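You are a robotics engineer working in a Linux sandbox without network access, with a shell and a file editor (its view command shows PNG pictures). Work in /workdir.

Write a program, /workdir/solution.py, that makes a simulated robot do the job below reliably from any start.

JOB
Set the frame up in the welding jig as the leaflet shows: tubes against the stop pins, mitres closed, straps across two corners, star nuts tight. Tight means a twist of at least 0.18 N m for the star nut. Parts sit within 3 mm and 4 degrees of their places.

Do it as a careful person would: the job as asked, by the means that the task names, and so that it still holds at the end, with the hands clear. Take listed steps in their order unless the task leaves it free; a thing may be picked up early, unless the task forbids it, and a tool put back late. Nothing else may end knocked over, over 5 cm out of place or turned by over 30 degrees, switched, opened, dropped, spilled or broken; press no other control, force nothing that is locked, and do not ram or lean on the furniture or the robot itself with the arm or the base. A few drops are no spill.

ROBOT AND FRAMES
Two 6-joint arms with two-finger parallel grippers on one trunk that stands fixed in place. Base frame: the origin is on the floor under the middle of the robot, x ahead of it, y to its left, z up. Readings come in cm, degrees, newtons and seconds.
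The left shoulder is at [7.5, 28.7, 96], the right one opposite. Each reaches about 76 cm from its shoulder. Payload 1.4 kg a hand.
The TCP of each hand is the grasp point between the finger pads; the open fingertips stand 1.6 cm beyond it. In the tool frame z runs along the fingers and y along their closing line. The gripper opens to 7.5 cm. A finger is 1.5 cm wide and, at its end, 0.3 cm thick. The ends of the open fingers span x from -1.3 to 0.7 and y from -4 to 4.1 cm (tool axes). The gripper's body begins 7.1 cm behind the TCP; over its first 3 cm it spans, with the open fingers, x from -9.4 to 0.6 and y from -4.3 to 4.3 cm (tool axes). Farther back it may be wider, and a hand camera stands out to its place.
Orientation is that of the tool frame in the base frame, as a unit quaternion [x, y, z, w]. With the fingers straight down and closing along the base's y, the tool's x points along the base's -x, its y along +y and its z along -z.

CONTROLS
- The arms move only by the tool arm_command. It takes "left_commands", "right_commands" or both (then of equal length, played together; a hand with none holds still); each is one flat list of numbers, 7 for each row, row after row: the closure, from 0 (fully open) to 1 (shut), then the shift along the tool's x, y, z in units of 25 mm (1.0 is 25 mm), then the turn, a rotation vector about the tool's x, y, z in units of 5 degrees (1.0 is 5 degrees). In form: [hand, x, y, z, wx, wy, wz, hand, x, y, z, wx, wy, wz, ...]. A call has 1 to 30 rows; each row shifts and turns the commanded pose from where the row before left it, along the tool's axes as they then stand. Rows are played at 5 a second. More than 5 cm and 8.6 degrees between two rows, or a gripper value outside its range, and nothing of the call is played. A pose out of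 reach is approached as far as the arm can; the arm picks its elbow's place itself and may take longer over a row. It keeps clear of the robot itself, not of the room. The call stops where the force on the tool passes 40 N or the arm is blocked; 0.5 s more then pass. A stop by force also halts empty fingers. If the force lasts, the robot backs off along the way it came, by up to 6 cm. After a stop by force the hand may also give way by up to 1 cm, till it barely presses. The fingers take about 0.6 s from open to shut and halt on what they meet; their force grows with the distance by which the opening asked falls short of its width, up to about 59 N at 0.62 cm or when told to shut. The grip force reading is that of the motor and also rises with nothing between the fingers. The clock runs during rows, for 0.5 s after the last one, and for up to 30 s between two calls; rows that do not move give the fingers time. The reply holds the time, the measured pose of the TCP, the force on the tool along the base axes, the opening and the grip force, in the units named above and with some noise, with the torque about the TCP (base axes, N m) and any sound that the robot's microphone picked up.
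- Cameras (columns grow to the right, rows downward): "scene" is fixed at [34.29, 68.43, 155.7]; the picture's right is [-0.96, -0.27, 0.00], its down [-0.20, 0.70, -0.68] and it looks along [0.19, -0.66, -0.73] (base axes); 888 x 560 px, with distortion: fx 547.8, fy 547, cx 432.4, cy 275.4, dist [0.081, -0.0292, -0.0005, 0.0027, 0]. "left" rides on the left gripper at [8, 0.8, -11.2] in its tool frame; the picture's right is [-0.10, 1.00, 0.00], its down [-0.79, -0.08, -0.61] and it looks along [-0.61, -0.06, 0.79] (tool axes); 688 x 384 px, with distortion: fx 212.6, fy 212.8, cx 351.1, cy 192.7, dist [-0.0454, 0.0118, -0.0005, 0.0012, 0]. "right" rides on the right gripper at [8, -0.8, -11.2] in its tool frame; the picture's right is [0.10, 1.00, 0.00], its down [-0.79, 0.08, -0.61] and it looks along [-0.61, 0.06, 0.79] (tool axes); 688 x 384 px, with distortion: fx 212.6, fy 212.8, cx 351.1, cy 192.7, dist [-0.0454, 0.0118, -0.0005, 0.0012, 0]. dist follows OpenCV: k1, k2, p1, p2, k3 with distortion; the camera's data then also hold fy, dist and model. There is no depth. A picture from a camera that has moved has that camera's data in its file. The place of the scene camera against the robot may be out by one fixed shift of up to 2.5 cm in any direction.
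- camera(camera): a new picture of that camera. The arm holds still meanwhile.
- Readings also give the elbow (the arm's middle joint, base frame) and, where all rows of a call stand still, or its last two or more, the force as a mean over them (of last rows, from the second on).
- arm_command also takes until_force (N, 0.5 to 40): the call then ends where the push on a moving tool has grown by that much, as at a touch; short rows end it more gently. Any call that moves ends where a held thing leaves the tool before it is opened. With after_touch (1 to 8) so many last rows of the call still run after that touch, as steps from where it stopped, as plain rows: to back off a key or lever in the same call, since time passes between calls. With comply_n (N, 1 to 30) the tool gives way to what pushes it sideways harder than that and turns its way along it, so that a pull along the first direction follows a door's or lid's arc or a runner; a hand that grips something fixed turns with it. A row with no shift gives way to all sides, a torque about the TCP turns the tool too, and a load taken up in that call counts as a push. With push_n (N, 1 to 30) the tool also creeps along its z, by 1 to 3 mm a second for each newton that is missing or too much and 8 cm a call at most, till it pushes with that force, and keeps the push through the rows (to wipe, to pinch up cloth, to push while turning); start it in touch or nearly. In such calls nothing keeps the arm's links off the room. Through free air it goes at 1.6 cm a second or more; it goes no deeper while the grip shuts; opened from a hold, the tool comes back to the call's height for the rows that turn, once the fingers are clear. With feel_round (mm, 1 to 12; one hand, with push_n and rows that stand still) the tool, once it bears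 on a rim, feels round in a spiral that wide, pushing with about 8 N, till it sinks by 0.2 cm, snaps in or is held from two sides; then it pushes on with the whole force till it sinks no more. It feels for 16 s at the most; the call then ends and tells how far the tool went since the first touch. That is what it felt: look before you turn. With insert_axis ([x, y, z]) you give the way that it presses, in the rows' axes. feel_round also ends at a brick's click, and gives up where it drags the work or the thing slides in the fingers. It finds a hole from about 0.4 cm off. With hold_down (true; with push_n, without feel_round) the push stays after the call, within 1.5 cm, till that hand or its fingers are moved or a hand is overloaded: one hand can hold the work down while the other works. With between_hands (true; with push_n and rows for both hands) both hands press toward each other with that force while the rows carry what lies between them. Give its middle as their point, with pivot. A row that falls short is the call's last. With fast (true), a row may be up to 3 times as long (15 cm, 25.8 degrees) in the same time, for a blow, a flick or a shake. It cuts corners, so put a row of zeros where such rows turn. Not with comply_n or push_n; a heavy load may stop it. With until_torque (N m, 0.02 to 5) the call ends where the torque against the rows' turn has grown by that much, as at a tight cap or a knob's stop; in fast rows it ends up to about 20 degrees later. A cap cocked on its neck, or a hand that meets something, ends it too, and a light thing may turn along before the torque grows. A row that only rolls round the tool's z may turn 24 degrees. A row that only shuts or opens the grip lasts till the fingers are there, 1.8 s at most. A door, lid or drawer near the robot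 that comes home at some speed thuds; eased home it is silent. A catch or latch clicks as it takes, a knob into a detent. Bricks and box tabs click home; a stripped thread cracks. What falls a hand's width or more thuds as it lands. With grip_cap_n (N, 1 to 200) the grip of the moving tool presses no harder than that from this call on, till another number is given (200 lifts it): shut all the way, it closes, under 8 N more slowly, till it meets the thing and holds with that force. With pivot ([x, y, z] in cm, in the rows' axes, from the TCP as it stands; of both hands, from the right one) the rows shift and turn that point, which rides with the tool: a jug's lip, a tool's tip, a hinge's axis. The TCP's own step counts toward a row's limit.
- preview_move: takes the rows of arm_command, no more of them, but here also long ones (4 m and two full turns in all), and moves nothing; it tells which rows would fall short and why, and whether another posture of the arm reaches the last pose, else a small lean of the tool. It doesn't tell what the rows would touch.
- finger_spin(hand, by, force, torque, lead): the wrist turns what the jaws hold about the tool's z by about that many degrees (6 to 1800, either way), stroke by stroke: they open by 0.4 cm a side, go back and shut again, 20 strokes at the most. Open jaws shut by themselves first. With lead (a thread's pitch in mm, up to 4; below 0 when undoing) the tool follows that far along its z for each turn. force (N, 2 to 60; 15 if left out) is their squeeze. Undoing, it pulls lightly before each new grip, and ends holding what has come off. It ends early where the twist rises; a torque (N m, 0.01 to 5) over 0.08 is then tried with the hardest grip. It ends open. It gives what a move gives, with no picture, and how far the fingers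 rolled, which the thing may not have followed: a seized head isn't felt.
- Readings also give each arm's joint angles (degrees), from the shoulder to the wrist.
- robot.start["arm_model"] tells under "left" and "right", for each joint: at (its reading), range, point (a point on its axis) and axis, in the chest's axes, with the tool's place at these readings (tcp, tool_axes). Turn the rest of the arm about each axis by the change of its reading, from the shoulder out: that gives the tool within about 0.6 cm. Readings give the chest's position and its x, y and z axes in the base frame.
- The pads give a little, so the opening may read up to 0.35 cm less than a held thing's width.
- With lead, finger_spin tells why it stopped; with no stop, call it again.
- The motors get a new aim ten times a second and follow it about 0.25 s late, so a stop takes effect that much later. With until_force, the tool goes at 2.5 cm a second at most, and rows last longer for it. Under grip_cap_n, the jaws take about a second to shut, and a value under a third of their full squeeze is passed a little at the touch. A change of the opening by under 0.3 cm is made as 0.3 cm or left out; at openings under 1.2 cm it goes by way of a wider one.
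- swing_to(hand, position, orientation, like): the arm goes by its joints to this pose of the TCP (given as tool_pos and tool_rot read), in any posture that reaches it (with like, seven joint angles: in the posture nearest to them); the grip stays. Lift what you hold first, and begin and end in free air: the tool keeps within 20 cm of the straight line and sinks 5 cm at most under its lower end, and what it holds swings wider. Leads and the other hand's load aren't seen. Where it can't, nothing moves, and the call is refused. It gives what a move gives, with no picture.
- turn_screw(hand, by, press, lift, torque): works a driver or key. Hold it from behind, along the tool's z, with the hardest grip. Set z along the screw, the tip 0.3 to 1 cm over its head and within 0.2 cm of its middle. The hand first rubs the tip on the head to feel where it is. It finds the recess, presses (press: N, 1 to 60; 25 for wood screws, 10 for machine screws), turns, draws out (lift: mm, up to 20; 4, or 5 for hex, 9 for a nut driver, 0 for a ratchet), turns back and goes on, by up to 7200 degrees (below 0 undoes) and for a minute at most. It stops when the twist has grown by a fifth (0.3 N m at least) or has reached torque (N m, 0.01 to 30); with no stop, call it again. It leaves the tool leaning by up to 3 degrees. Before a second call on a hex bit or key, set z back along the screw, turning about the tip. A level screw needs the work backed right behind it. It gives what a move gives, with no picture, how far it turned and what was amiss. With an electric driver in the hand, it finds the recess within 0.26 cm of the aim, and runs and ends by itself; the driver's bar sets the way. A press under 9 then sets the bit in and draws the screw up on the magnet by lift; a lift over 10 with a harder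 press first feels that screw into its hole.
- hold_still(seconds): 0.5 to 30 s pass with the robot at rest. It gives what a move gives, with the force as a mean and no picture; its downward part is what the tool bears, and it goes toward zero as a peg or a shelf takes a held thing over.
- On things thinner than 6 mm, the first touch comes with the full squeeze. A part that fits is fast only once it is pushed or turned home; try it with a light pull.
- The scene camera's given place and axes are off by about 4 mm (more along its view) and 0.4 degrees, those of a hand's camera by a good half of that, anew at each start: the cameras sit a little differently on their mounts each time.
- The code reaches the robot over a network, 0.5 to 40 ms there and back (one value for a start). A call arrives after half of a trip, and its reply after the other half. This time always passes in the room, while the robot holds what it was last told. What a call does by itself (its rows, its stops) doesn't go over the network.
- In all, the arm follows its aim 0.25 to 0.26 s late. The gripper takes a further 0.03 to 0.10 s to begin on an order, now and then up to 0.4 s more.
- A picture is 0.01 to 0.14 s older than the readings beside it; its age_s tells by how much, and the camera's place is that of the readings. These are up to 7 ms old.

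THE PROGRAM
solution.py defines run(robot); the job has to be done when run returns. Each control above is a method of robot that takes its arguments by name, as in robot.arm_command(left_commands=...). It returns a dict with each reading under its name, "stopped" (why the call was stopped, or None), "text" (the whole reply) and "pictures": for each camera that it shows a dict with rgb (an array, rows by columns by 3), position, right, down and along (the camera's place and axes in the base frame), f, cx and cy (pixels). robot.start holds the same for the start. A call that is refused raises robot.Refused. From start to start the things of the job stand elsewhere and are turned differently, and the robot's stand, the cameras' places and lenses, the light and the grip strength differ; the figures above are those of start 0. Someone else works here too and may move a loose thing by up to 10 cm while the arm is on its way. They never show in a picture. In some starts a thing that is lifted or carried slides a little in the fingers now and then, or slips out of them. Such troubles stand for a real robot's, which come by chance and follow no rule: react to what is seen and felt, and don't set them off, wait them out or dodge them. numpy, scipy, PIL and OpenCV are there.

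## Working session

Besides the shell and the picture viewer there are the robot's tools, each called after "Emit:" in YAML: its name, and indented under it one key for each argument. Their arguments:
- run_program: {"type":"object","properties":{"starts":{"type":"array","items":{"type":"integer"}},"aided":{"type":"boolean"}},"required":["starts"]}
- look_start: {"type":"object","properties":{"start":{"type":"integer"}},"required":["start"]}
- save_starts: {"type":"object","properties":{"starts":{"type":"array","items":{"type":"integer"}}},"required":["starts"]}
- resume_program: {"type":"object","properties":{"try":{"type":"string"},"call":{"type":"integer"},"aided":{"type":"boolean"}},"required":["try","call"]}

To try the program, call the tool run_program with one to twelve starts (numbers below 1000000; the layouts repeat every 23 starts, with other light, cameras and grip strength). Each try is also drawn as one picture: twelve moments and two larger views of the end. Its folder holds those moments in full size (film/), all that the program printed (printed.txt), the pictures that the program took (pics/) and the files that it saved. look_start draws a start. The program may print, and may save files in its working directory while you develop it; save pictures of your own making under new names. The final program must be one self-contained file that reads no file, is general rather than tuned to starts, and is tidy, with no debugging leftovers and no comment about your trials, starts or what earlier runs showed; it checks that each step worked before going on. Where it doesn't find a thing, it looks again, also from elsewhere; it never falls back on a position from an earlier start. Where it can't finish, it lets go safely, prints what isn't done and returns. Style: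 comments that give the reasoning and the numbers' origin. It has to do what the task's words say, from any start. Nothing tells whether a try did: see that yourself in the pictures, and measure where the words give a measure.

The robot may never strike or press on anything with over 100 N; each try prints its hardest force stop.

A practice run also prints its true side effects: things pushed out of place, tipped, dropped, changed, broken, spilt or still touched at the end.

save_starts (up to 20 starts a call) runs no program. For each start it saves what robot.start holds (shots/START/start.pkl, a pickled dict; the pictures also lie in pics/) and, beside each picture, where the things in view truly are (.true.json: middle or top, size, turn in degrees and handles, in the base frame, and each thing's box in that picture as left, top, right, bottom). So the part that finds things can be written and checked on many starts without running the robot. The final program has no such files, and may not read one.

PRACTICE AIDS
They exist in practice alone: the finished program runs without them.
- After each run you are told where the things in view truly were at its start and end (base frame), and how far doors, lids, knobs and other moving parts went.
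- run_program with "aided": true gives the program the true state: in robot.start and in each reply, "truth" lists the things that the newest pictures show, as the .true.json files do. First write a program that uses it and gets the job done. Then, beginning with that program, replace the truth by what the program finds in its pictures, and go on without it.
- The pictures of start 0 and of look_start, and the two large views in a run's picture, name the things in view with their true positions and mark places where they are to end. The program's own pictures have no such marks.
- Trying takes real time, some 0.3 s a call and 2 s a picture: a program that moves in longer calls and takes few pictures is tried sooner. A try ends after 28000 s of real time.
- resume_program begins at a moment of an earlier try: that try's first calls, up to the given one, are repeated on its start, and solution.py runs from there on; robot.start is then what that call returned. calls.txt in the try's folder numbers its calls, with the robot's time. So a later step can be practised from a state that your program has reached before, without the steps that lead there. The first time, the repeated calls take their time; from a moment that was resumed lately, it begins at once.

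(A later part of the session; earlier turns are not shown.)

```bash
cd /workdir; cat src/20_view.py
```

```text
# ---------------------------------------------------------------- pictures

class View:
    """A picture with its lens and its camera's pose T (axes: right, down, along)."""

    def __init__(self, picture):
        self.K = np.array([[picture["f"], 0, picture["cx"]], [0, picture["fy"], picture["cy"]], [0, 0, 1]])
        self.dist = np.array(picture["dist"], float)
        axes = np.array([picture["right"], picture["down"], picture["along"]]).T
        self.T = pose(Rotation.from_matrix(axes).as_matrix(), picture["position"])
        self.rgb = cv2.GaussianBlur(picture["rgb"].astype(np.float32), (0, 0), 0.7)
        self.grey = self.rgb.mean(-1)
        self.free = np.ones(self.grey.shape, np.float32)     # 0 where the hand itself shows

    def project(self, points, T=None):
        T = self.T if T is None else T
        c = (points - T[:3, 3]) @ T[:3, :3]
        depth = np.maximum(c[..., 2], 1e-3)
        # The lens formula folds back far outside the picture, so such points are held off.
        x, y = np.clip(c[..., 0] / depth, -2.5, 2.5), np.clip(c[..., 1] / depth, -2.5, 2.5)
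        k1, k2, p1, p2, k3 = self.dist
        r = x * x + y * y
        gain = 1 + r * (k1 + r * (k2 + r * k3))
        u = x * gain + 2 * p1 * x * y + p2 * (r + 2 * x * x)
        v = y * gain + 2 * p2 * x * y + p1 * (r + 2 * y * y)
        return np.stack([self.K[0, 0] * u + self.K[0, 2], self.K[1, 1] * v + self.K[1, 2]], -1)

    def rays(self, pixels):
        n = cv2.undistortPointsIter(np.array(pixels, float).reshape(-1, 1, 2), self.K, self.dist,
                                    None, None, (cv2.TERM_CRITERIA_COUNT, 20, 0)).reshape(-1, 2)
        return unit(np.c_[n, np.ones(len(n))] @ self.T[:3, :3].T)

    def ground(self, pixels, z):
        """Where the pixels' rays meet the level z."""
        d = self.rays(pixels)
        return self.T[:3, 3] + d * ((z - self.T[2, 3]) / np.minimum(d[:, 2], -1e-3))[:, None]

    @staticmethod
    def sample(image, pixels):
        """The image between its pixels; 0 outside."""
        if not pixels.size:
            return np.zeros(pixels.shape[:-1] + image.shape[2:])
        uv = pixels.astype(np.float32).reshape(-1, pixels.shape[-2], 2)
        out = cv2.remap(image, uv[..., 0], uv[..., 1], cv2.INTER_LINEAR)
        return out.reshape(pixels.shape[:-1] + image.shape[2:])

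    def paint(self, image, solids, T, margin):
        """Blanks an image where convex solids show, and so many pixels round them."""
        for corners in solids:
            outline = cv2.convexHull(np.rint(self.project(corners, T)).astype(np.int32))
            cv2.fillConvexPoly(image, outline, 0)
            cv2.polylines(image, [outline], True, 0, 2 * margin)

    def sees(self, points):
        return self.sample(self.free, self.project(points)) > 0.99

    def doubt_at(self, point):
        """The covariance with which the error of the camera's pose displaces a point."""
        lever = np.c_[np.eye(3), np.cross(np.eye(3), point - self.T[:3, 3]).T * DEG]
        return lever @ self.doubt @ lever.T + 0.02 ** 2 * np.eye(3)


def grid(middle, reach, z, step):
    """A field of points at the level z, for looking at a picture as if from above."""
    x, y = np.meshgrid(*(m + np.arange(-r, r + 1e-6, step) for m, r in zip(middle, np.broadcast_to(reach, 2))),
                       indexing="ij")
    return np.stack([x, y, np.full_like(x, z)], -1)


def find_edges(view, image, points, outward, along, reach, T=None, darker=False):
    """Seeks, across each piece of outline, the steepest rise of the image toward the outside.

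    In a colour image a change either way counts, but only a fall where darker is true.
    Returns the pixels found, the outline's normals in the picture and the rise per pixel.
    """
    uv = view.project(points, T)
    tangent = unit(view.project(points + 0.01 * along, T) - uv)
    normal = tangent[:, ::-1] * (1, -1)
    normal *= np.sign(((view.project(points + 0.01 * outward, T) - uv) * normal).sum(1))[:, None]
    steps = np.arange(-reach - 1.5, reach + 1.51, 0.5)
    line = uv[:, None] + steps[:, None] * normal[:, None]
    profile = sum(view.sample(image, line + side * tangent[:, None]) for side in (-0.7, 0, 0.7)) / 3
    rise = 2 * ndimage.gaussian_filter1d(profile, 1.2, axis=1, order=1, mode="nearest")
    if rise.ndim == 3:
        rise = norm(rise) * ((rise.sum(-1) < 0) | ~np.reshape(darker, (-1, 1)))
    clear = ndimage.minimum_filter1d(view.sample(view.free, line), 7, axis=1, mode="nearest") > 0.99
    peak = (rise[:, 1:-1] > rise[:, :-2]) & (rise[:, 1:-1] >= rise[:, 2:]) & clear[:, 1:-1]
    merit = peak * rise[:, 1:-1] * np.exp(-0.5 * (steps[1:-1] / reach) ** 2)
    i, k = np.arange(len(uv)), merit.argmax(1) + 1
    a, b, c = rise[i, k - 1], rise[i, k], rise[i, k + 1]
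    offset = steps[k] + 0.25 * np.clip((a - c) / np.minimum(a - 2 * b + c, -1e-9), -2, 2)
    return uv + offset[:, None] * normal, normal, np.where(merit.max(1) > 0, b, 0)


def robust_step(misses, jacobian, weights, prior, drift, scale):
    """Least squares that discounts misses beyond scale pixels.

    prior is the information on the unknowns beforehand, drift how far they have left their
    prior mean.  Returns the step, the information that the misses add and their weights.
    """
    step = np.zeros(jacobian.shape[1])
    for _ in range(6):
        w = weights / (1 + ((misses + jacobian @ step) / scale) ** 2) ** 1.5
        info = (jacobian * w[:, None]).T @ jacobian
        step = -np.linalg.solve(info + prior, jacobian.T @ (w * misses) + prior @ drift)
    return step, info, w


# ---------------------------------------------------------------- seeing the plate

def dark_spots(view, middle, reach, z):
    """Places at the level z that are darker than a ring round them, as the holes are."""
    points = grid(middle, reach, z, 0.2)
    uv = view.project(points)
    shade = cv2.GaussianBlur(np.log(view.sample(view.grey, uv) + 6), (0, 0), 1.7)
    ring = np.stack([np.roll(shade, tuple(d), (0, 1)) for d in np.rint(circle(8)[:, :2] * 7).astype(int)])
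    depth = (np.sort(ring, 0)[1] - shade) * (ndimage.minimum_filter(view.sample(view.free, uv), 9) > 0.99)
    peaks = (depth == ndimage.maximum_filter(depth, 11)) & (depth > 0.2)
    return points[peaks], uv[peaks]


def lay_grid(spots, yaws, scales, reach):
    """The best ways to lay the plate's holes on the spots: (score, yaw, scale, middle)."""
    low = spots[:, :2].min(0) - 40
    field = np.ones(np.ceil((spots[:, :2].max(0) + 40 - low) / 0.2).astype(int), np.uint8)
    field[tuple(np.rint((spots[:, :2] - low) / 0.2).astype(int).T)] = 0
    field = np.exp(-(cv2.distanceTransform(field, cv2.DIST_L2, 5) * 0.2 / 0.9) ** 2)
    ways = []
    for yaw in yaws:
        for scale in scales:
            holes = (HOLES @ turn(2, yaw).T)[:, :2] * scale
            middles = (spots[:, None, :2] - holes).reshape(-1, 2)
            middles = middles[norm(middles) < reach]
            if len(middles):
                cells = np.rint((middles[:, None] + holes - low) / 0.2).astype(int)
                score = field[cells[..., 0], cells[..., 1]].sum(1)
                ways.append((score.max(), yaw, scale, middles[score.argmax()]))
    return sorted(ways, key=lambda way: -way[0])


def fit_spots(view, T, pixels, holes, prior):
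    """Moves the camera pose T so that the holes fall on the pixels where they were seen."""
    start = T
    for scale in (12, 4, 2):
        misses, J = slopes(lambda s: (view.project(holes, nudged(T, s)) - pixels).ravel(), 6)
        T = nudged(T, robust_step(misses, J, np.ones(len(misses)), prior, gap(start, T), scale)[0])
    return T


def fit_rims(view, T, holes, expected, prior):
    """Fits the camera pose T to the holes' rims: (pose, information, holes that agree)."""
    outward = np.tile(circle(16), (len(holes), 1))
    centres = np.repeat(holes, 16, 0)
    # Blur makes dark holes look smaller, so their radius is a seventh unknown.
    prior7, widen = np.diag(np.full(7, 1 / 0.04 ** 2)), 0.0
    prior7[:6, :6] = prior
    for reach in (3, 2, 1.5):
        rims = centres + (HOLE_RADIUS + widen) * outward
        found, normal, rise = find_edges(view, view.grey, rims, outward, np.cross(UP, outward), reach, T)
        misses, J = slopes(lambda s: ((view.project(rims + s[6] * outward, nudged(T, s[:6])) - found)
                                      * normal).sum(1), 7)
        step, info, w = robust_step(misses, J, np.clip(rise / 3 - 0.5, 0, 1), prior7,
                                    np.r_[gap(expected, T), widen], reach / 2.5)
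        T, widen = nudged(T, step[:6]), widen + step[6]
    info = info[:6, :6] - np.outer(info[:6, 6], info[6, :6]) / (info[6, 6] + prior7[6, 6])
    return T, info, w.reshape(-1, 16).mean(1) > 0.4


def yellow_edge(view, T):
    """How much yellower the plate's near edge is than its far edge, with the camera at T."""
    def yellowness(x):
        points = np.c_[np.full(15, x), np.linspace(-12, 12, 15), np.full(15, PLATE_TOP)]
        rgb = view.sample(view.rgb, view.project(points, T)) + 6
        return np.percentile(np.log(rgb[:, 1] / rgb[:, 2]), 70)
    return yellowness(0.3 - PLATE_HALF[0]) - yellowness(PLATE_HALF[0] - 0.6)


def search_plate(view):
    """The camera's pose over the plate, wherever on the bench that stands, or None.

    The view's own pose is the one that the robot reads, in the base frame.
    """
    z = TABLE_HEIGHT + PLATE_TOP
    spots, pixels = dark_spots(view, (52, 12), (31, 69), z)         # all that the arms can reach
    if len(spots) < 12:
        return None
    # Readings that are 6 degrees out stretch the view from above by up to a tenth.
    loose = np.diag(1 / np.array([4.0, 4, 4, 6, 6, 6]) ** 2)
    best, most = None, 14           # a grid laid one step beside the true one explains fewer
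    for _, yaw, scale, middle in lay_grid(spots, np.arange(-90, 90, 3), (0.9, 0.95, 1, 1.05, 1.1), 200)[:6]:
        for half_turn in (0, 180):
            plate = flat(*middle, z - PLATE_TOP, yaw + half_turn)
            apart = norm(apply(plate, HOLES * (scale, scale, 1))[:, None] - spots)
            near = apart.min(1) < 1.3
            T = fit_spots(view, inverse(plate) @ view.T, pixels[apart.argmin(1)[near]], HOLES[near], loose)
            T, _, agree = fit_rims(view, T, HOLES, T, loose)
            if agree.sum() > most and yellow_edge(view, T) > 0.3:
                best, most = T, agree.sum()
    return best


def sight_plate(view, holes, spread):
    """Corrects view.T, whose covariance is spread, by the holes; returns the information won."""
    holes = holes[view.sees(holes)]
    # Holes that are seen flatter than 14 degrees are slits of two pixels or so.
    holes = holes[unit(view.T[:3, 3] - holes)[:, 2] > 0.25]
    if len(holes) < 3:
        return None
    prior, T = inverse(spread), view.T
    spots, pixels = dark_spots(view, (0, 0), 17, PLATE_TOP)
    ways = lay_grid(spots, (-3, -1.5, 0, 1.5, 3), (1,), 2.3) if len(spots) else []   # under half a pitch
    if ways and ways[0][0] > 2.5:
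        apart = norm(apply(flat(*ways[0][3], 0, ways[0][1]), holes)[:, None] - spots)
        near = apart.min(1) < 1.0
        if near.sum() >= 3:
            T = fit_spots(view, T, pixels[apart.argmin(1)[near]], holes[near], prior / 4)
    T, _, agree = fit_rims(view, T, holes, view.T, prior)
    if agree.sum() < 3:
        return None
    view.T, info, agree = fit_rims(view, T, holes[agree], view.T, prior)
    view.holes = int(agree.sum())
    return info
```

```bash
cd /workdir; cat src/25_find.py
```

```text
# ---------------------------------------------------------------- seeing the parts

def ramp(value, low, high):
    return np.clip((value - low) / (high - low), 0, 1)


def hues(rgb):
    """Log ratios red/green and green/blue, which light and shade hardly change."""
    return -np.diff(np.log(rgb + 8))


def wood_hue(view):
    """The hues of the bench round the plate: the reference that takes out a camera's colour cast."""
    points = grid((2, 0), (14, 30), 0, 1.0)
    points = points[(abs(points[..., :2]) > np.add(PLATE_HALF, 2)).any(-1) & view.sees(points)]
    return np.median(hues(view.sample(view.rgb, view.project(points))), 0)


def tint_maps(view, wood):
    """How red, yellow, green and grey each pixel is, from 0 to 1.

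    The ramps lie about half way between the wood's hues and those of the parts in glare.
    """
    warm, sunny = np.moveaxis(hues(cv2.GaussianBlur(view.rgb, (0, 0), 0.6)) - wood, -1, 0)
    red, green = ramp(warm, 0.22, 0.45), ramp(-warm, 0.28, 0.42)
    neither = (1 - red) * (1 - green)
    return {"red": red, "green": green, "grey": ramp(-sunny, 0.07, 0.17) * neither, "light": np.log(view.grey + 8),
            "yellow": ramp(sunny - 0.6 * warm, 0.12, 0.24) * ramp(sunny, 0, 0.1) * neither}


def detail(eye, points):
    """Pixels to the cm on a level surface, in its foreshortened direction (the lens has f = 212)."""
    way = eye - points
    return 212 * np.maximum(way[..., 2], 0) / (way ** 2).sum(-1)


def in_sight(view, points, others):
    """Which points show in the picture, hidden neither by the hand nor by other things."""
    seen, eye = view.sees(points), view.T[:3, 3]
    for other in others:
        if seen.any() and norm(other.place - points.mean(0)) < 24:
            seen &= ~other.hides(eye, points)
    return seen


def find_seams(view, points, outward, along):
    """Seeks a thin dark line between two tubes across each point: how far out it begins, and how wide it is.

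    A seam is about 70 % dark, so its width follows from the light that it swallows.  It counts
    as wide where there is no tube on both sides of it.
    """
    across = np.arange(-0.6, 0.61, 0.05)
    lines = points[:, None] + across[:, None] * outward[:, None]
    shade = sum(view.sample(view.grey, view.project(lines + side * along[:, None])) + 1 for side in (-0.15, 0, 0.15))
    ends = shade[:, [0, -1]]
    dark = np.maximum(0.99 - shade / ends.min(1)[:, None], 1e-6)
    width = np.where(ends.max(1) < 1.3 * ends.min(1), dark.sum(1) * 0.05 / 0.7, 1)
    return dark ** 2 @ across / (dark ** 2).sum(1) - width / 2, width


def outline_misses(view, part, others, reach):
    """Compares a part's edges with a picture: their misses in pixels, slopes and weights.

    Of flat things only the upper face counts, as their sides mirror the bench.  An edge counts
    where the part's own colour lies just inside it.
    """
    kind, camera = part.kind, inverse(part.T) @ view.T
    face = max(kind.faces, key=lambda face: face.normal @ (part.T[2, :3] + 0.7 * unit(camera[:3, 3])))
    pieces = [prism.edges(camera[:3, 3]) for prism in kind.prisms] if kind is PIN else [face.rim, face.circles]
    points, outward, along = np.concatenate(pieces, 1)
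    world, away = apply(part.T, points), outward @ part.T[:3, :3].T
    # At a mitre, a tube ends where the dark gap begins, not where the next tube does.
    tubes = [other for other in others if other.kind in TUBES and kind in TUBES]
    apart, beyond = (np.min([np.full(len(world), 9)] + [tube.distance(world + out * away - 0.5 * UP) for tube in tubes], 0)
                     for out in (0, 0.7))
    seen = in_sight(view, world, others + [part] * (kind is PIN)) & ((beyond < 0) | (apart > 0.4))
    begin, width = np.zeros(len(world)), np.ones(len(world))
    if (mitre := seen & (beyond < 0)).any():
        begin[mitre], width[mitre] = find_seams(view, world[mitre], away[mitre], along[mitre] @ part.T[:3, :3].T)
    shut = width < 0.015            # where no seam shows, the tube reaches right up to the next
    begin[shut], width[shut] = apart[shut], 0.03
    if not seen.any():
        return np.zeros(0), np.zeros((0, 6)), np.zeros(0)
    found, normal, rise = find_edges(view, view.rgb, points[seen], outward[seen], along[seen], reach, camera, mitre[seen])
    thin = width[seen] < 0.15
    found[thin], rise[thin] = view.project(world + begin[:, None] * away)[seen][thin], 100 * width[seen][thin] + 1.5
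    own, world = view.sample(view.tints[kind.tint], found - 2 * normal), world[seen]
    coloured = (np.arange(len(points)) < pieces[0].shape[1])[seen]
    weight = ramp(rise, 1.5, 5) * np.where(coloured, own, 1 - own if kind is PIN else 1)
    misses = ((view.project(world + 0.01 * np.eye(4, 3, -1)[:, None]) - found) * normal).sum(-1)
    slope = (misses[1:] - misses[0]).T / 0.01
    return misses[0], np.c_[slope, np.cross(world - part.place, slope) * DEG], weight


def freedom(shift, spin, axes=np.eye(3), pivot=np.zeros(3)):
    """The information of a prior with these spreads along and about three axes through a pivot."""
    A = np.kron(np.eye(2), axes.T)
    A[:3, 3:] = axes.T @ np.cross(np.eye(3), pivot).T * DEG
    return A.T @ np.diag(1 / np.r_[shift, spin] ** 2.0) @ A


RESTING = freedom((1.5, 1.5, 0.01), (0.05, 0.05, 15))
TUMBLED = freedom((1.5, 1.5, 1), (12, 12, 15))
ON_STUD = freedom((0.03, 0.03, 0.4), (0.3, 0.3, 15))


def fit_part(views, part, others, prior=RESTING, reaches=(6, 4, 2.5, 2)):
    """The part, moved onto its edges in the pictures; each may show it displaced by its own doubt.

    Its fit is the share of the edges in sight that are found, its seen how many are in sight,
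    and its apparent pose the one in the last picture.
    """
    T, offsets = part.T, np.zeros((len(views), 3))
    if part.kind is PIN:            # a turn about its own axis does not show
        prior = prior + freedom((1e3, 1e3, 1e3), (1e3, 1e3, 0.01), T[:3, :3])
    prior = block_diag(prior, *(inverse(view.doubt_at(part.place)) for view in views))
    for reach in reaches:
        misses, J, weights = zip(*(outline_misses(view, Part(part.kind, shifted(T, offset)), others, reach)
                                   for view, offset in zip(views, offsets)))
        step, _, agree = robust_step(np.concatenate(misses), np.c_[np.vstack(J), block_diag(*(j[:, :3] for j in J))],
                                     np.concatenate(weights), prior, np.r_[gap(part.T, T), offsets.ravel()], reach / 2)
        T, offsets = nudged(T, step[:6]), offsets + step[6:].reshape(-1, 3)
    fitted = Part(part.kind, T)
    fitted.seen, fitted.apparent = len(agree), shifted(T, offsets[-1])
    fitted.share = agree.sum() / max(len(agree), 0.4 * len(part.kind.prisms[0].outline))
    # A tube that lies shifted along itself still has its long edges in place, but not its ends.
    sideways = np.vstack(J)[:, :3] @ T[:3, :2]
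    found, shown = ((sideways.T * weights) @ sideways + 20 * np.eye(2) for weights in (agree, 1))
    fitted.worst = np.linalg.eigvals(np.linalg.solve(shown, found)).real.min()
    fitted.fit = min(fitted.share, fitted.worst + 0.15)
    return fitted


def fit_either_way(views, part, others, *how):
    """Like fit_part, but a pin is also tried end for end, as its head looks the same both ways."""
    fitted = fit_part(views, part, others, *how)
    if part.kind is PIN:
        flipped = fit_part(views, Part(PIN, fitted.T @ pose(turn(1, 180))), others, *how)
        # Edges that are found count for a pose, the others a little against it, and hidden ones not at all.
        if (flipped.share - 0.2) * flipped.seen > (fitted.share - 0.2) * fitted.seen + 2:
            return flipped
    return fitted


def is_there(part, caution=0.0):
    """Whether a fit is good enough.

    Round things fit from 0.4 up and 0.3 at most where they are not.  Straight edges are easier
    to see, from 0.55 up, but half of them still match when the thing is shifted along itself.
    """
    return part.fit > (0.33 if part.kind in (PIN, NUT) else 0.45) + caution


def from_above(views, tint, points, others):
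    """How much of a tint the pictures show at the points, the finer views counting more."""
    total, weights = 0, 1.0
    for view in views:
        uv, shown, free = view.project(points), view.tints[tint].copy(), view.free.copy()
        for other in others:
            solid, camera = [other.kind.prisms[0].corners], inverse(other.T) @ view.T
            if other.kind is PLATE and points[0, 0, 2] < PLATE_TOP:     # it hides what is lower
                view.paint(free, solid, camera, 1)
            elif other.kind is not PLATE and other.kind.tint == tint:   # what is known must not be found again
                view.paint(shown, solid, camera, 1)
        # A pixel's width and the doubt of the camera's pose both blur the place.
        blur = 1 / np.clip(detail(view.T[:3, 3], points), 0.01, 8) ** 2 + np.trace(view.doubt_at(points.mean((0, 1)))) / 3
        weight = view.sample(free, uv) / blur
        total, weights = total + weight * view.sample(shown, uv), weights + weight
    return (total / weights).astype(np.float32)


def stencil(outline, step, bore=0.0):
    """A filter that gives the mean inside an outline less the mean in a band round it and in its bore."""
    half = int(norm(outline).max() / step) + 5
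    inside = np.zeros((2 * half + 1,) * 2, np.uint8)
    cv2.fillPoly(inside, [np.rint((outline[:, ::-1] / step + half) * 16).astype(np.int32)], 1, shift=4)
    band = cv2.dilate(inside, np.ones((5, 5), np.uint8)) - inside
    radii = norm(grid((0, 0), half, 0, 1)) * step
    inside = cv2.erode(inside, np.ones((3, 3), np.uint8)) * (radii >= 1.2 * bore)
    band = band + 5 * (radii < 0.8 * bore)
    return (inside / inside.sum() - band / band.sum()).astype(np.float32)


def peaks(score, least, count):
    """The cells of a map's highest local maxima."""
    cells = np.argwhere((score == ndimage.maximum_filter(score, 7)) & (score > least))
    return [tuple(cell) for cell in cells[np.argsort(-score[tuple(cells.T)])[:count]]]


def over_plate(points, margin=0.0):
    return (abs(points[..., :2]) < np.add(PLATE_HALF, margin)).all(-1)


def flat_spots(views, kind, others, middle, reach, support):
    """Level poses on a support of some height at which a flat thing's top face fits its colour."""
    points = grid(middle, reach, support + kind.top - kind.bottom, 0.25)
    shown, yaws = from_above(views, kind.tint, points, others), np.arange(0, kind.period, 3)
    if kind.tint == "grey":
        near = over_plate(points, 2.5)
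        if points[0, 0, 2] > PLATE_TOP and near.any():      # the plate is grey too, but darker than a tube
            light = from_above(views, "light", points, [])
            shown[near] *= ramp(abs(light - np.median(light[near])), 0.1, 0.35)[near]
        shown -= cv2.morphologyEx(shown, cv2.MORPH_OPEN, np.ones((25, 25)))     # floor and leaflet are over 6 cm broad
    outline = at_height(kind.prisms[0].outline, 0)
    scores = np.array([cv2.filter2D(shown, -1, stencil((outline @ turn(2, yaw).T)[:, :2], 0.25, kind.bore),
                                    borderType=cv2.BORDER_REPLICATE) for yaw in yaws])
    return [flat(*points[cell][:2], support - kind.bottom, yaws[scores[:, cell[0], cell[1]].argmax()] + flip)
            for cell in peaks(scores.max(0), 0.3, 4) for flip in ((0, 180) if kind.period == 360 else (0,))]


def slanted(slant, step):
    """Turns that lean the z axis over by slant, toward all sides."""
    return list(turn(2, np.arange(0, 360, step)) @ turn(1, slant))


def flat_guesses(views, kind, others, middle, reach, dropped):
    """Poses of a flat thing with their priors: on the bench, and once dropped also rolled over or on other things."""
    level, aslant = [np.eye(3)], [turn(1, pitch) for pitch in (-12, 0, 12)]
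    if dropped and kind in TUBES:
        level += [turn(0, 90), turn(0, -90)]
        aslant = [pitched @ rolled for pitched in aslant for rolled in level]
    elif dropped and kind is NUT:   # it comes to rest on its back, on its rim, or on rim and boss
        level, aslant = level + [turn(0, 180)], slanted(20, 120) + slanted(45, 45) + slanted(90, 45) + slanted(160, 120)
    guesses = []
    for support in (0, 1.3, PLATE_TOP, PLATE_TOP + 2) if dropped else (0,):
        for T in flat_spots(views, kind, others, middle, reach, support):
            if support == 0 or support >= PLATE_TOP and over_plate(T[:3, 3]):
                guesses += [(T @ pose(R), RESTING) for R in level]
            if support or dropped and kind is NUT:
                guesses += [(T @ pose(R), TUMBLED) for R in aslant]
    return guesses


def pin_guesses(views, others, middle, reach):
    """Poses of a pin under the reddest places, with their priors."""
    upright, fallen = [np.eye(3)], slanted(90, 30) + [turn(1, 180)]
    disc, guesses, reddest = stencil(circle(16)[:, :2] * 1.2, 0.25).clip(-0.004), [], []
    # What the pin rests on, and its head's height there.
    for ground, z, turns in ((None, 1.24, fallen), (None, 3.2, upright), (HOLDER, 3.7, upright + fallen),
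                             (PLATE, PLATE_TOP + 1.2, upright + fallen), (PLATE, PLATE_TOP + 3.2, upright)):
        points = grid(middle, reach, z, 0.25)
        score = cv2.filter2D(from_above(views, "red", points, others), -1, disc)
        reddest += [(score[cell], points[cell]) for cell in peaks(score, 0.35, 1)]
        for other in others:
            if other.kind in (HOLDER, PLATE):
                inside = other.distance(points * (1, 1, 0) + UP) < -0.5
                score *= inside if other.kind is ground else ~inside
        if ground in (None, *(other.kind for other in others)):
            guesses += [(pose(R, points[cell]), RESTING) for cell in peaks(score, 0.35, 2) for R in turns]
    for _, place in sorted(reddest, key=lambda entry: -entry[0])[:2]:
        guesses += [(pose(R, place), TUMBLED) for slant in (25, 55, 85) for R in slanted(slant, 60)]
    return guesses


def finest(views, place):
    """The four views that show a place in most detail."""
    return sorted((view for view in views if view.sees(place[None])[0]), key=lambda view: -detail(view.T[:3, 3], place))[:4]


def plausible(part, prior, others):
    """Whether a thing can be at this pose."""
    middle = apply(part.T, part.kind.prisms[0].corners.mean(0))     # which lies 5 mm deep in the thinnest part
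    if any(other.kind is not STUD and other.distance(middle) < 0.33 for other in others):
        return False
    if prior is TUMBLED:            # it is clearly aslant and not in the bench
        upward = abs(part.T[2, 1:3]).max() if part.kind in TUBES else abs(part.T[2, 2])
        return upward < np.cos(3 * DEG) and apply(part.T, part.kind.points)[:, 2].min() > -0.4
    sunk = part.kind is PIN and part.T[2, 2] > 0.9 and over_plate(part.place) and part.place[2] < PLATE_TOP + 2
    return not sunk or norm(HOLES[:, :2] - part.place[:2]).min() < 0.3


def seek(views, kind, others, guesses, caution):
    """The best fitting thing of a kind that any of the guesses leads to; or None.  Caution asks for a better fit."""
    def merit(entry):               # more freedom always fits a little better
        return entry[0].fit - 0.12 * (entry[1] is TUMBLED)

    found = [(Part(kind, T), prior, finest(views, T[:3, 3])) for T, prior in guesses]
    for reaches, keep in (((6, 3), 5), ((3, 2, 2), 1)):
        found = [(fit_part(best, part, others, prior, (10, 7) * (prior is TUMBLED and keep > 1) + reaches), prior, best)
                 for part, prior, best in found if best]
        found = sorted((entry for entry in found if plausible(*entry[:2], others)), key=merit, reverse=True)[:keep]
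    if found:
        part, prior, best = found[0]
        part = fit_either_way(best, part, others, prior, (2,))
        return part if is_there(part, 0.05 + caution) else None
```

```bash
cd /workdir; cat src/30_arm.py
```

```text
# ---------------------------------------------------------------- the arms

# Link lengths and the elbow's built-in bend, from robot.start["arm_model"].  Joints here
# are: swivel, shoulder, elbow, wrist pitch, wrist yaw and roll, signed alike for both arms.
SHOULDER_OUT, UPPER_ARM, FOREARM, WRIST_LINK, ELBOW_BEND = 2.0, 26.4, 25.22, 7.4, 13.77
WRIST = np.array([-4.4, 0.0, -16.63])       # where yaw and roll axes cross, in the tool's frame
JOINT_LOW = np.array([-140, -85, ELBOW_BEND, -88, -88, -118])
JOINT_HIGH = np.array([140, 118, 175, 88, 88, 118])
ROW_UNITS = np.array([2.5, 2.5, 2.5, 5, 5, 5])
# A moving joint trails its aim by its friction over its stiffness (measured, degrees): so much
# when unburdened, and so much more under its full burden.
TRAIL, TRAIL_BURDENED = np.array([0.31, 0.47, 0.57, 0.33, 0.43, 0.44]), np.array([0, 0.35, 0, 0.25, 0, 0])
YIELD = np.array([0.72, 0.72, 0.72, 5.7, 5.7, 5.7]) / 100       # degrees that a joint gives to 1 N cm (measured)

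# What the readings miss, as mean and spread of each unknown: the mount's shift and tilt,
# the joints' zero points, their sag under gravity, the gears' play, the camera's seat, and
# a remainder in each joint that lasts only while the posture does.
MOUNT, ZERO, SAG, PLAY, SEAT, REST = (slice(0, 6), slice(6, 12), slice(12, 16), slice(16, 22),
                                      slice(22, 28), slice(28, 34))
ERROR_MEAN = np.r_[np.zeros(12), 0.3, 0.2, 0.6, -0.4, 0.18, 0.05, 0.03, 0.02, 0.06, 0.05, np.zeros(12)]
ERROR_SPREAD = np.r_[3, 3, 1.5, 1, 1, 4, 0.3, 1, 1, 3, 3, 3, 0.3, 0.4, 0.4, 0.3, 0.05, [0.03] * 5,
                     [0.25] * 3, [0.25] * 3, 0.06, 0.06, 0.08, 0.1, 0.1, 0.1]


def forward(q):
    """The tool's pose from the arm's mount, for any array of joint readings."""
    swivel, shoulder, elbow, pitch, yaw, roll = np.moveaxis(q, -1, 0)
    slants = np.stack([shoulder, shoulder + elbow - ELBOW_BEND, shoulder + elbow + pitch], -1) * DEG
    links = np.array([[UPPER_ARM], [FOREARM], [WRIST_LINK]])
    plane = turn(2, swivel)
    R = plane @ turn(1, shoulder + elbow + pitch) @ turn(0, yaw) @ turn(2, roll)
    return pose(R, plane[..., 0] * (SHOULDER_OUT + np.sin(slants) @ links) + UP * (np.cos(slants) @ links) - R @ WRIST)


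def backward(T):
    """The joints (elbow up) for any array of tool poses from the mount; NaN out of reach."""
    R = T[..., :3, :3]
    wrist = T[..., :3, 3] + R @ WRIST
    swivel = np.degrees(np.arctan2(wrist[..., 1], wrist[..., 0]))
    M = turn(2, -swivel) @ R
    slope = np.arctan2(M[..., 0, 2], M[..., 2, 2]) % (2 * np.pi)
    out = norm(wrist[..., :2]) - SHOULDER_OUT - WRIST_LINK * np.sin(slope)
    high = wrist[..., 2] - WRIST_LINK * np.cos(slope)
    cosine = (out ** 2 + high ** 2 - UPPER_ARM ** 2 - FOREARM ** 2) / (2 * UPPER_ARM * FOREARM)
    bend = np.arccos(np.where(abs(cosine) <= 1, cosine, np.nan))
    shoulder = np.arctan2(out, high) - np.arctan2(FOREARM * np.sin(bend), UPPER_ARM + FOREARM * cosine)
    elbow = bend + ELBOW_BEND * DEG
    return np.stack([swivel * DEG, shoulder, elbow, slope - shoulder - elbow,
                     -np.arcsin(np.clip(M[..., 1, 2], -1, 1)), np.arctan2(M[..., 1, 0], M[..., 1, 1])], -1) / DEG


def burden(q):
    """The share of the arm's own weight that bears on each joint."""
    upper, fore, hand = np.sin(np.radians([q[..., 1], q[..., 1] + q[..., 2] - ELBOW_BEND, q[..., 1:4].sum(-1)]))
    none = np.zeros_like(upper)
    return np.stack([none, upper + 0.6 * fore + 0.1 * hand, fore + 0.2 * hand, hand, np.sin(q[..., 4] * DEG), none], -1)


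def joint_room(q):
    """Degrees to the nearest joint's end; each cm of reach left in the elbow counts as 3 degrees."""
    reach = (UPPER_ARM + FOREARM) * (1 - np.cos((q[..., 2] - ELBOW_BEND) / 2 * DEG))
    return np.nan_to_num(np.minimum(np.minimum(q - JOINT_LOW, JOINT_HIGH - q).min(-1), 3 * reach), nan=-99)


class Arm:
    """One arm with its hand and camera, and a Kalman filter of what its readings miss."""

    def __init__(self, robot, side):
        self.robot, self.side = robot, side
        self.sign = 1 if side == "left" else -1
        model = robot.start["arm_model"][side]
        self.mount = pose(p=(*model["point"][0][:2], robot.start["chest position"][2]))
        self.opening = self.asked = FULL_OPENING
        self.note(robot.start)
        axes = Rotation.from_matrix(np.array(model["tool_axes"]).T).as_matrix()
        self.camera = inverse(pose(axes, robot.start[side + "_tool_pos"])) @ View(robot.start["pictures"][side]).T
        self.base = self.mount                   # the mount in the jig's frame, once that is found
        self.errors, self.spread = ERROR_MEAN.copy(), np.diag(ERROR_SPREAD ** 2)
        self.slack = np.zeros(6)                 # on which flank of its gear each joint lies, -1 to 1
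        self.q_seen = self.q
        self.aim = None                          # the commanded pose, where it is known
        self.load = None                         # the held part, with its pose in the tool's frame
        self.wood = None                         # the bench's hues in this camera
        self.find_seat(View(robot.start["pictures"][side]))
        self.field = View(robot.start["pictures"][side])         # what the camera sees past the open hand
        self.field.paint(self.field.free, hand_solids(FULL_OPENING), self.lens(), 6)
        self.field.free = ndimage.minimum_filter(self.field.free, 15, mode="constant")

    # ---- readings and the model

    def note(self, reply):
        """Takes in a reply.  The joints read to 0.1 degree only; the tool's place refines them."""
        j = reply[self.side + "_joint angles"]
        q = np.array([-self.sign * j[0], j[1], j[3], j[4], -self.sign * (j[5] - 90), -self.sign * j[6]])
        place = np.array(reply[self.side + "_tool_pos"]) - self.mount[:3, 3]
        miss, J = slopes(lambda s: forward(q + s)[:3, 3] - place, 6)
        self.q = q - np.linalg.solve(J.T @ J + 0.1 * np.eye(6), J.T @ miss)
        self.opening, self.reply = reply[self.side + "_opening"], reply
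        return reply

    def bent(self, q, errors):
        """What the joints truly are beyond their readings q."""
        return errors[ZERO] + errors[REST] + burden(q) * np.r_[0, errors[SAG], 0] - errors[PLAY] * self.slack

    def droop(self, q):
        """How far the joints give under the load's weight."""
        if self.load is None:
            return np.zeros(6)
        _, rise = slopes(lambda s: apply(forward(q + s), self.load.place)[2], 6)
        return -YIELD * self.load.kind.weight * rise / DEG

    def tool(self, q=None, errors=None):
        """The tool's true pose at the readings q, or now."""
        q, errors = self.q if q is None else q, self.errors if errors is None else errors
        return nudged(self.base, errors[MOUNT]) @ forward(q + self.bent(q, errors))

    def lens(self, errors=None):
        """The camera's true pose in the tool's frame."""
        return nudged(self.camera, (self.errors if errors is None else errors)[SEAT])

    def joints(self, T):
        """The readings at which the tool truly is at T (any array of poses)."""
        true = backward(inverse(nudged(self.base, self.errors[MOUNT])) @ T)
        return true - self.bent(true - self.errors[ZERO], self.errors)

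    def play(self, T):
        """How many degrees of joint travel are left at any array of tool poses; below 0 out of reach."""
        # The slab that carries the arms ends 10 cm ahead of their mounts; the other arm waits 60 cm aside.
        ahead = apply(inverse(self.base) @ T, [WRIST, self.camera[:3, 3], (0, 0, 0)])
        clear = (ahead[..., 0] > (17, 14, 18)).all(-1) & (self.sign * ahead[..., 2, 1] > -50)
        return np.where(clear, joint_room(self.joints(T)), -99)

    def holding(self, goal, shift):
        """The tool's pose that has the load so far from the goal."""
        return shifted(goal @ inverse(self.load.T), shift)

    def over(self, goal):
        """How high the load is over the goal."""
        return (self.tool() @ self.load.T - goal)[2, 3]

    def picture(self):
        view = View(self.robot.camera(camera=self.side)["pictures"][self.side])
        view.T = self.tool() @ self.lens()
        view.paint(view.free, hand_solids(self.opening), self.lens(), 2)
        return view

    def find_seat(self, view):
        """Measures how the camera sits on the hand, by the outline of the wide open fingers."""
        points, outward, along = finger_outline(FULL_OPENING)
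        view.free[:] = 1
        prior, seat = inverse(self.spread[SEAT, SEAT]), self.errors[SEAT].copy()
        for reach in (7, 4, 3, 2, 2):
            found, normal, rise = find_edges(view, view.grey, points, outward, along, reach, nudged(self.camera, seat))
            misses, J = slopes(lambda s: ((view.project(points, nudged(self.camera, seat + s)) - found)
                                          * normal).sum(1), 6)
            step, info, _ = robust_step(misses, J, np.clip(rise / 3 - 0.5, 0, 1), prior,
                                        seat - self.errors[SEAT], reach / 2.5)
            seat += step
        self.errors[SEAT], self.spread[SEAT, SEAT] = seat, inverse(prior + info)

    def learn(self, view, holes):
        """Corrects the view's pose and the arm's model by the holes; says whether any were seen."""
        keep = np.ones(len(self.errors))
        keep[REST] = np.exp(-norm(self.q - self.q_seen) / 15 - 0.3)
        self.q_seen = self.q
        self.errors = ERROR_MEAN + keep * (self.errors - ERROR_MEAN)
        self.spread = self.spread * np.outer(keep, keep) + np.diag((1 - keep ** 2) * ERROR_SPREAD ** 2)
        view.T = expected = self.tool() @ self.lens()
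        _, H = slopes(lambda s: gap(expected, self.tool(errors=self.errors + s) @ self.lens(self.errors + s)),
                      len(self.errors))
        doubt = H @ self.spread @ H.T
        info = sight_plate(view, holes, doubt)
        if info is not None:
            gain = self.spread @ H.T @ inverse(doubt)
            self.errors = self.errors + gain @ gap(expected, view.T)
            self.spread = self.spread - gain @ (doubt - inverse(inverse(doubt) + info)) @ gain.T
        view.tool, view.doubt = view.T @ inverse(self.lens()), H @ self.spread @ H.T
        return info is not None

    def anchor(self, view):
        """Finds the plate anywhere in a view and takes its frame from then on; says whether it did."""
        T = search_plate(view)
        if T is None:
            return False
        # The mount stands upright, so only the place and the heading are taken over.
        seen = view.T @ inverse(T)
        self.base = inverse(flat(seen[0, 3], seen[1, 3], TABLE_HEIGHT, heading(seen[:3, 0]))) @ self.mount
        return self.learn(view, HOLES)

    # ---- moving

    def swing(self, q):
        """Goes to the readings q through free air, which also fixes the commanded pose anew."""
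        T = self.mount @ forward(q)
        s = -self.sign
        like = [s * q[0], q[1], 0, q[2], q[3], 90 + s * q[4], s * q[5]]
        before = self.q
        try:
            reply = self.note(self.robot.swing_to(
                hand=self.side, position=T[:3, 3].tolist(), like=[float(a) for a in like],
                orientation=Rotation.from_matrix(T[:3, :3]).as_quat().tolist()))
        except self.robot.Refused as refusal:
            raise Trouble(f"the {self.side} arm may not swing there: {refusal}")
        self.slack = np.clip(self.slack + (self.q - before) / 0.2, -1, 1)
        self.aim = None if reply["stopped"] else forward(q)

    def send(self, aims, openings=None, **options):
        """Plays joint aims as rows, five a second."""
        if self.aim is None:
            self.aim = forward(self.q)
        openings = np.broadcast_to(self.asked if openings is None else openings, len(aims))
        rows = []
        for q, opening in zip(aims, openings):
            pieces = 2
            while pieces > 1:       # a row may shift by 5 cm and turn by 8.6 degrees at most
                step = gap(pose(), inverse(self.aim) @ forward(q))
                pieces = int(max(norm(step[:3]) / 4.9, norm(step[3:]) / 8.5)) + 1
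                # Rows count to two decimals; rounding here keeps the commanded pose known exactly.
                row = np.round(step / pieces / ROW_UNITS, 2)
                self.aim = self.aim @ nudged(pose(), row * ROW_UNITS)
                rows.append([round(1 - opening / FULL_OPENING, 2), *row])
        self.asked = openings[-1]
        for first in range(0, len(rows), 30):
            try:
                reply = self.note(self.robot.arm_command(
                    **{self.side + "_commands": np.ravel(rows[first:first + 30]).tolist()}, **options))
            except self.robot.Refused as refusal:
                self.aim = None
                raise Trouble(f"the {self.side} arm refused a move: {refusal}")
            if reply["stopped"]:
                self.aim = None
                raise Stopped(f"the {self.side} arm was {reply['stopped']}")

    def follow(self, path, openings=None, free=True, **options):
        """Leads the joints along a path of readings, aiming ahead of each by what it trails."""
        path = np.array(path)
        if joint_room(path).min() < 0.2:
            raise Trouble(f"the {self.side} arm cannot reach there")
        before, passed, lead, aims = self.q, self.q, np.zeros(6), []
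        for q in path:
            moves = abs(q - passed) > 0.04
            lead = np.where(moves, np.sign(q - passed), lead)
            self.slack = np.clip(self.slack + (q - before) / 0.2, -1, 1)
            passed, before = np.where(moves, q, passed), q
            aims.append(q - self.droop(q) + lead * (TRAIL + TRAIL_BURDENED * abs(burden(q))))
        # A row to arrive, then the aim goes back to where friction holds the joints both ways.
        aims += [aims[-1], path[-1] - self.droop(path[-1])]
        self.send(np.clip(aims, JOINT_LOW + 0.3, JOINT_HIGH - 0.3), openings, **options)
        if free:        # in free air, half of a miss is chance and half a drift of the commanded pose
            self.aim = forward(backward(self.aim) - 0.5 * (path[-1] - self.q))

    def sweep(self, *stations, opening=None, speed=15.0):
        """Moves the joints evenly from station to station, easing in and out; opens on the way."""
        stations = np.array([self.q, *stations])
        fine = np.linspace(0, len(stations) - 1, 20 * len(stations))
        path = np.stack([np.interp(fine, np.arange(len(stations)), joint) for joint in stations.T], -1)
        poses = forward(path)
        steps = np.array([gap(A, B) for A, B in zip(poses, poses[1:])])
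        # Rows per step; a turn of 1.8 degrees counts like 1 cm, as in the rows' own limits.
        size = np.max([norm(steps[:, :3]), norm(steps[:, 3:]) / 1.8, abs(np.diff(path[:, :3], axis=0)).max(1) / 1.5], 0)
        rows = np.r_[0, np.cumsum(size * 5 / speed + 1e-6)]
        # Two rows at rest follow, since a picture is a little older than the readings beside it.
        at = np.r_[eased(int(rows[-1]) + 2), 1, 1] * rows[-1]
        self.follow(np.stack([np.interp(at, rows, joint) for joint in path.T], -1), opening)

    def glide(self, T, speed=8.0, free=True):
        """Moves the tool straight to T at about speed cm/s."""
        start = self.tool()
        step = gap(start, T)
        count = int(max(norm(step[:3]), norm(step[3:]) / 2.5) * 5 / speed) + 1
        self.follow(self.joints(np.array([nudged(start, s * step) for s in eased(count)])), free=free)

    def settle(self, T, within, point=(0, 0, 0), tries=8):
        """Corrects till a point of the tool is that near to where T has it; height counts a third.

        Each correction ends about 1.2 mm off at random, so the measure is eased with every try.
        """
        for done in range(tries):
            if norm((apply(T, point) - apply(self.tool(), point)) * (1, 1, 0.33)) < within * (1 + done / 8):
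                return
            self.glide(T)

    def grip(self, opening):
        """Opens or shuts the fingers to this width while the arm stands; returns the width read."""
        self.send([self.q if self.aim is None else backward(self.aim)], opening)
        return self.opening
```

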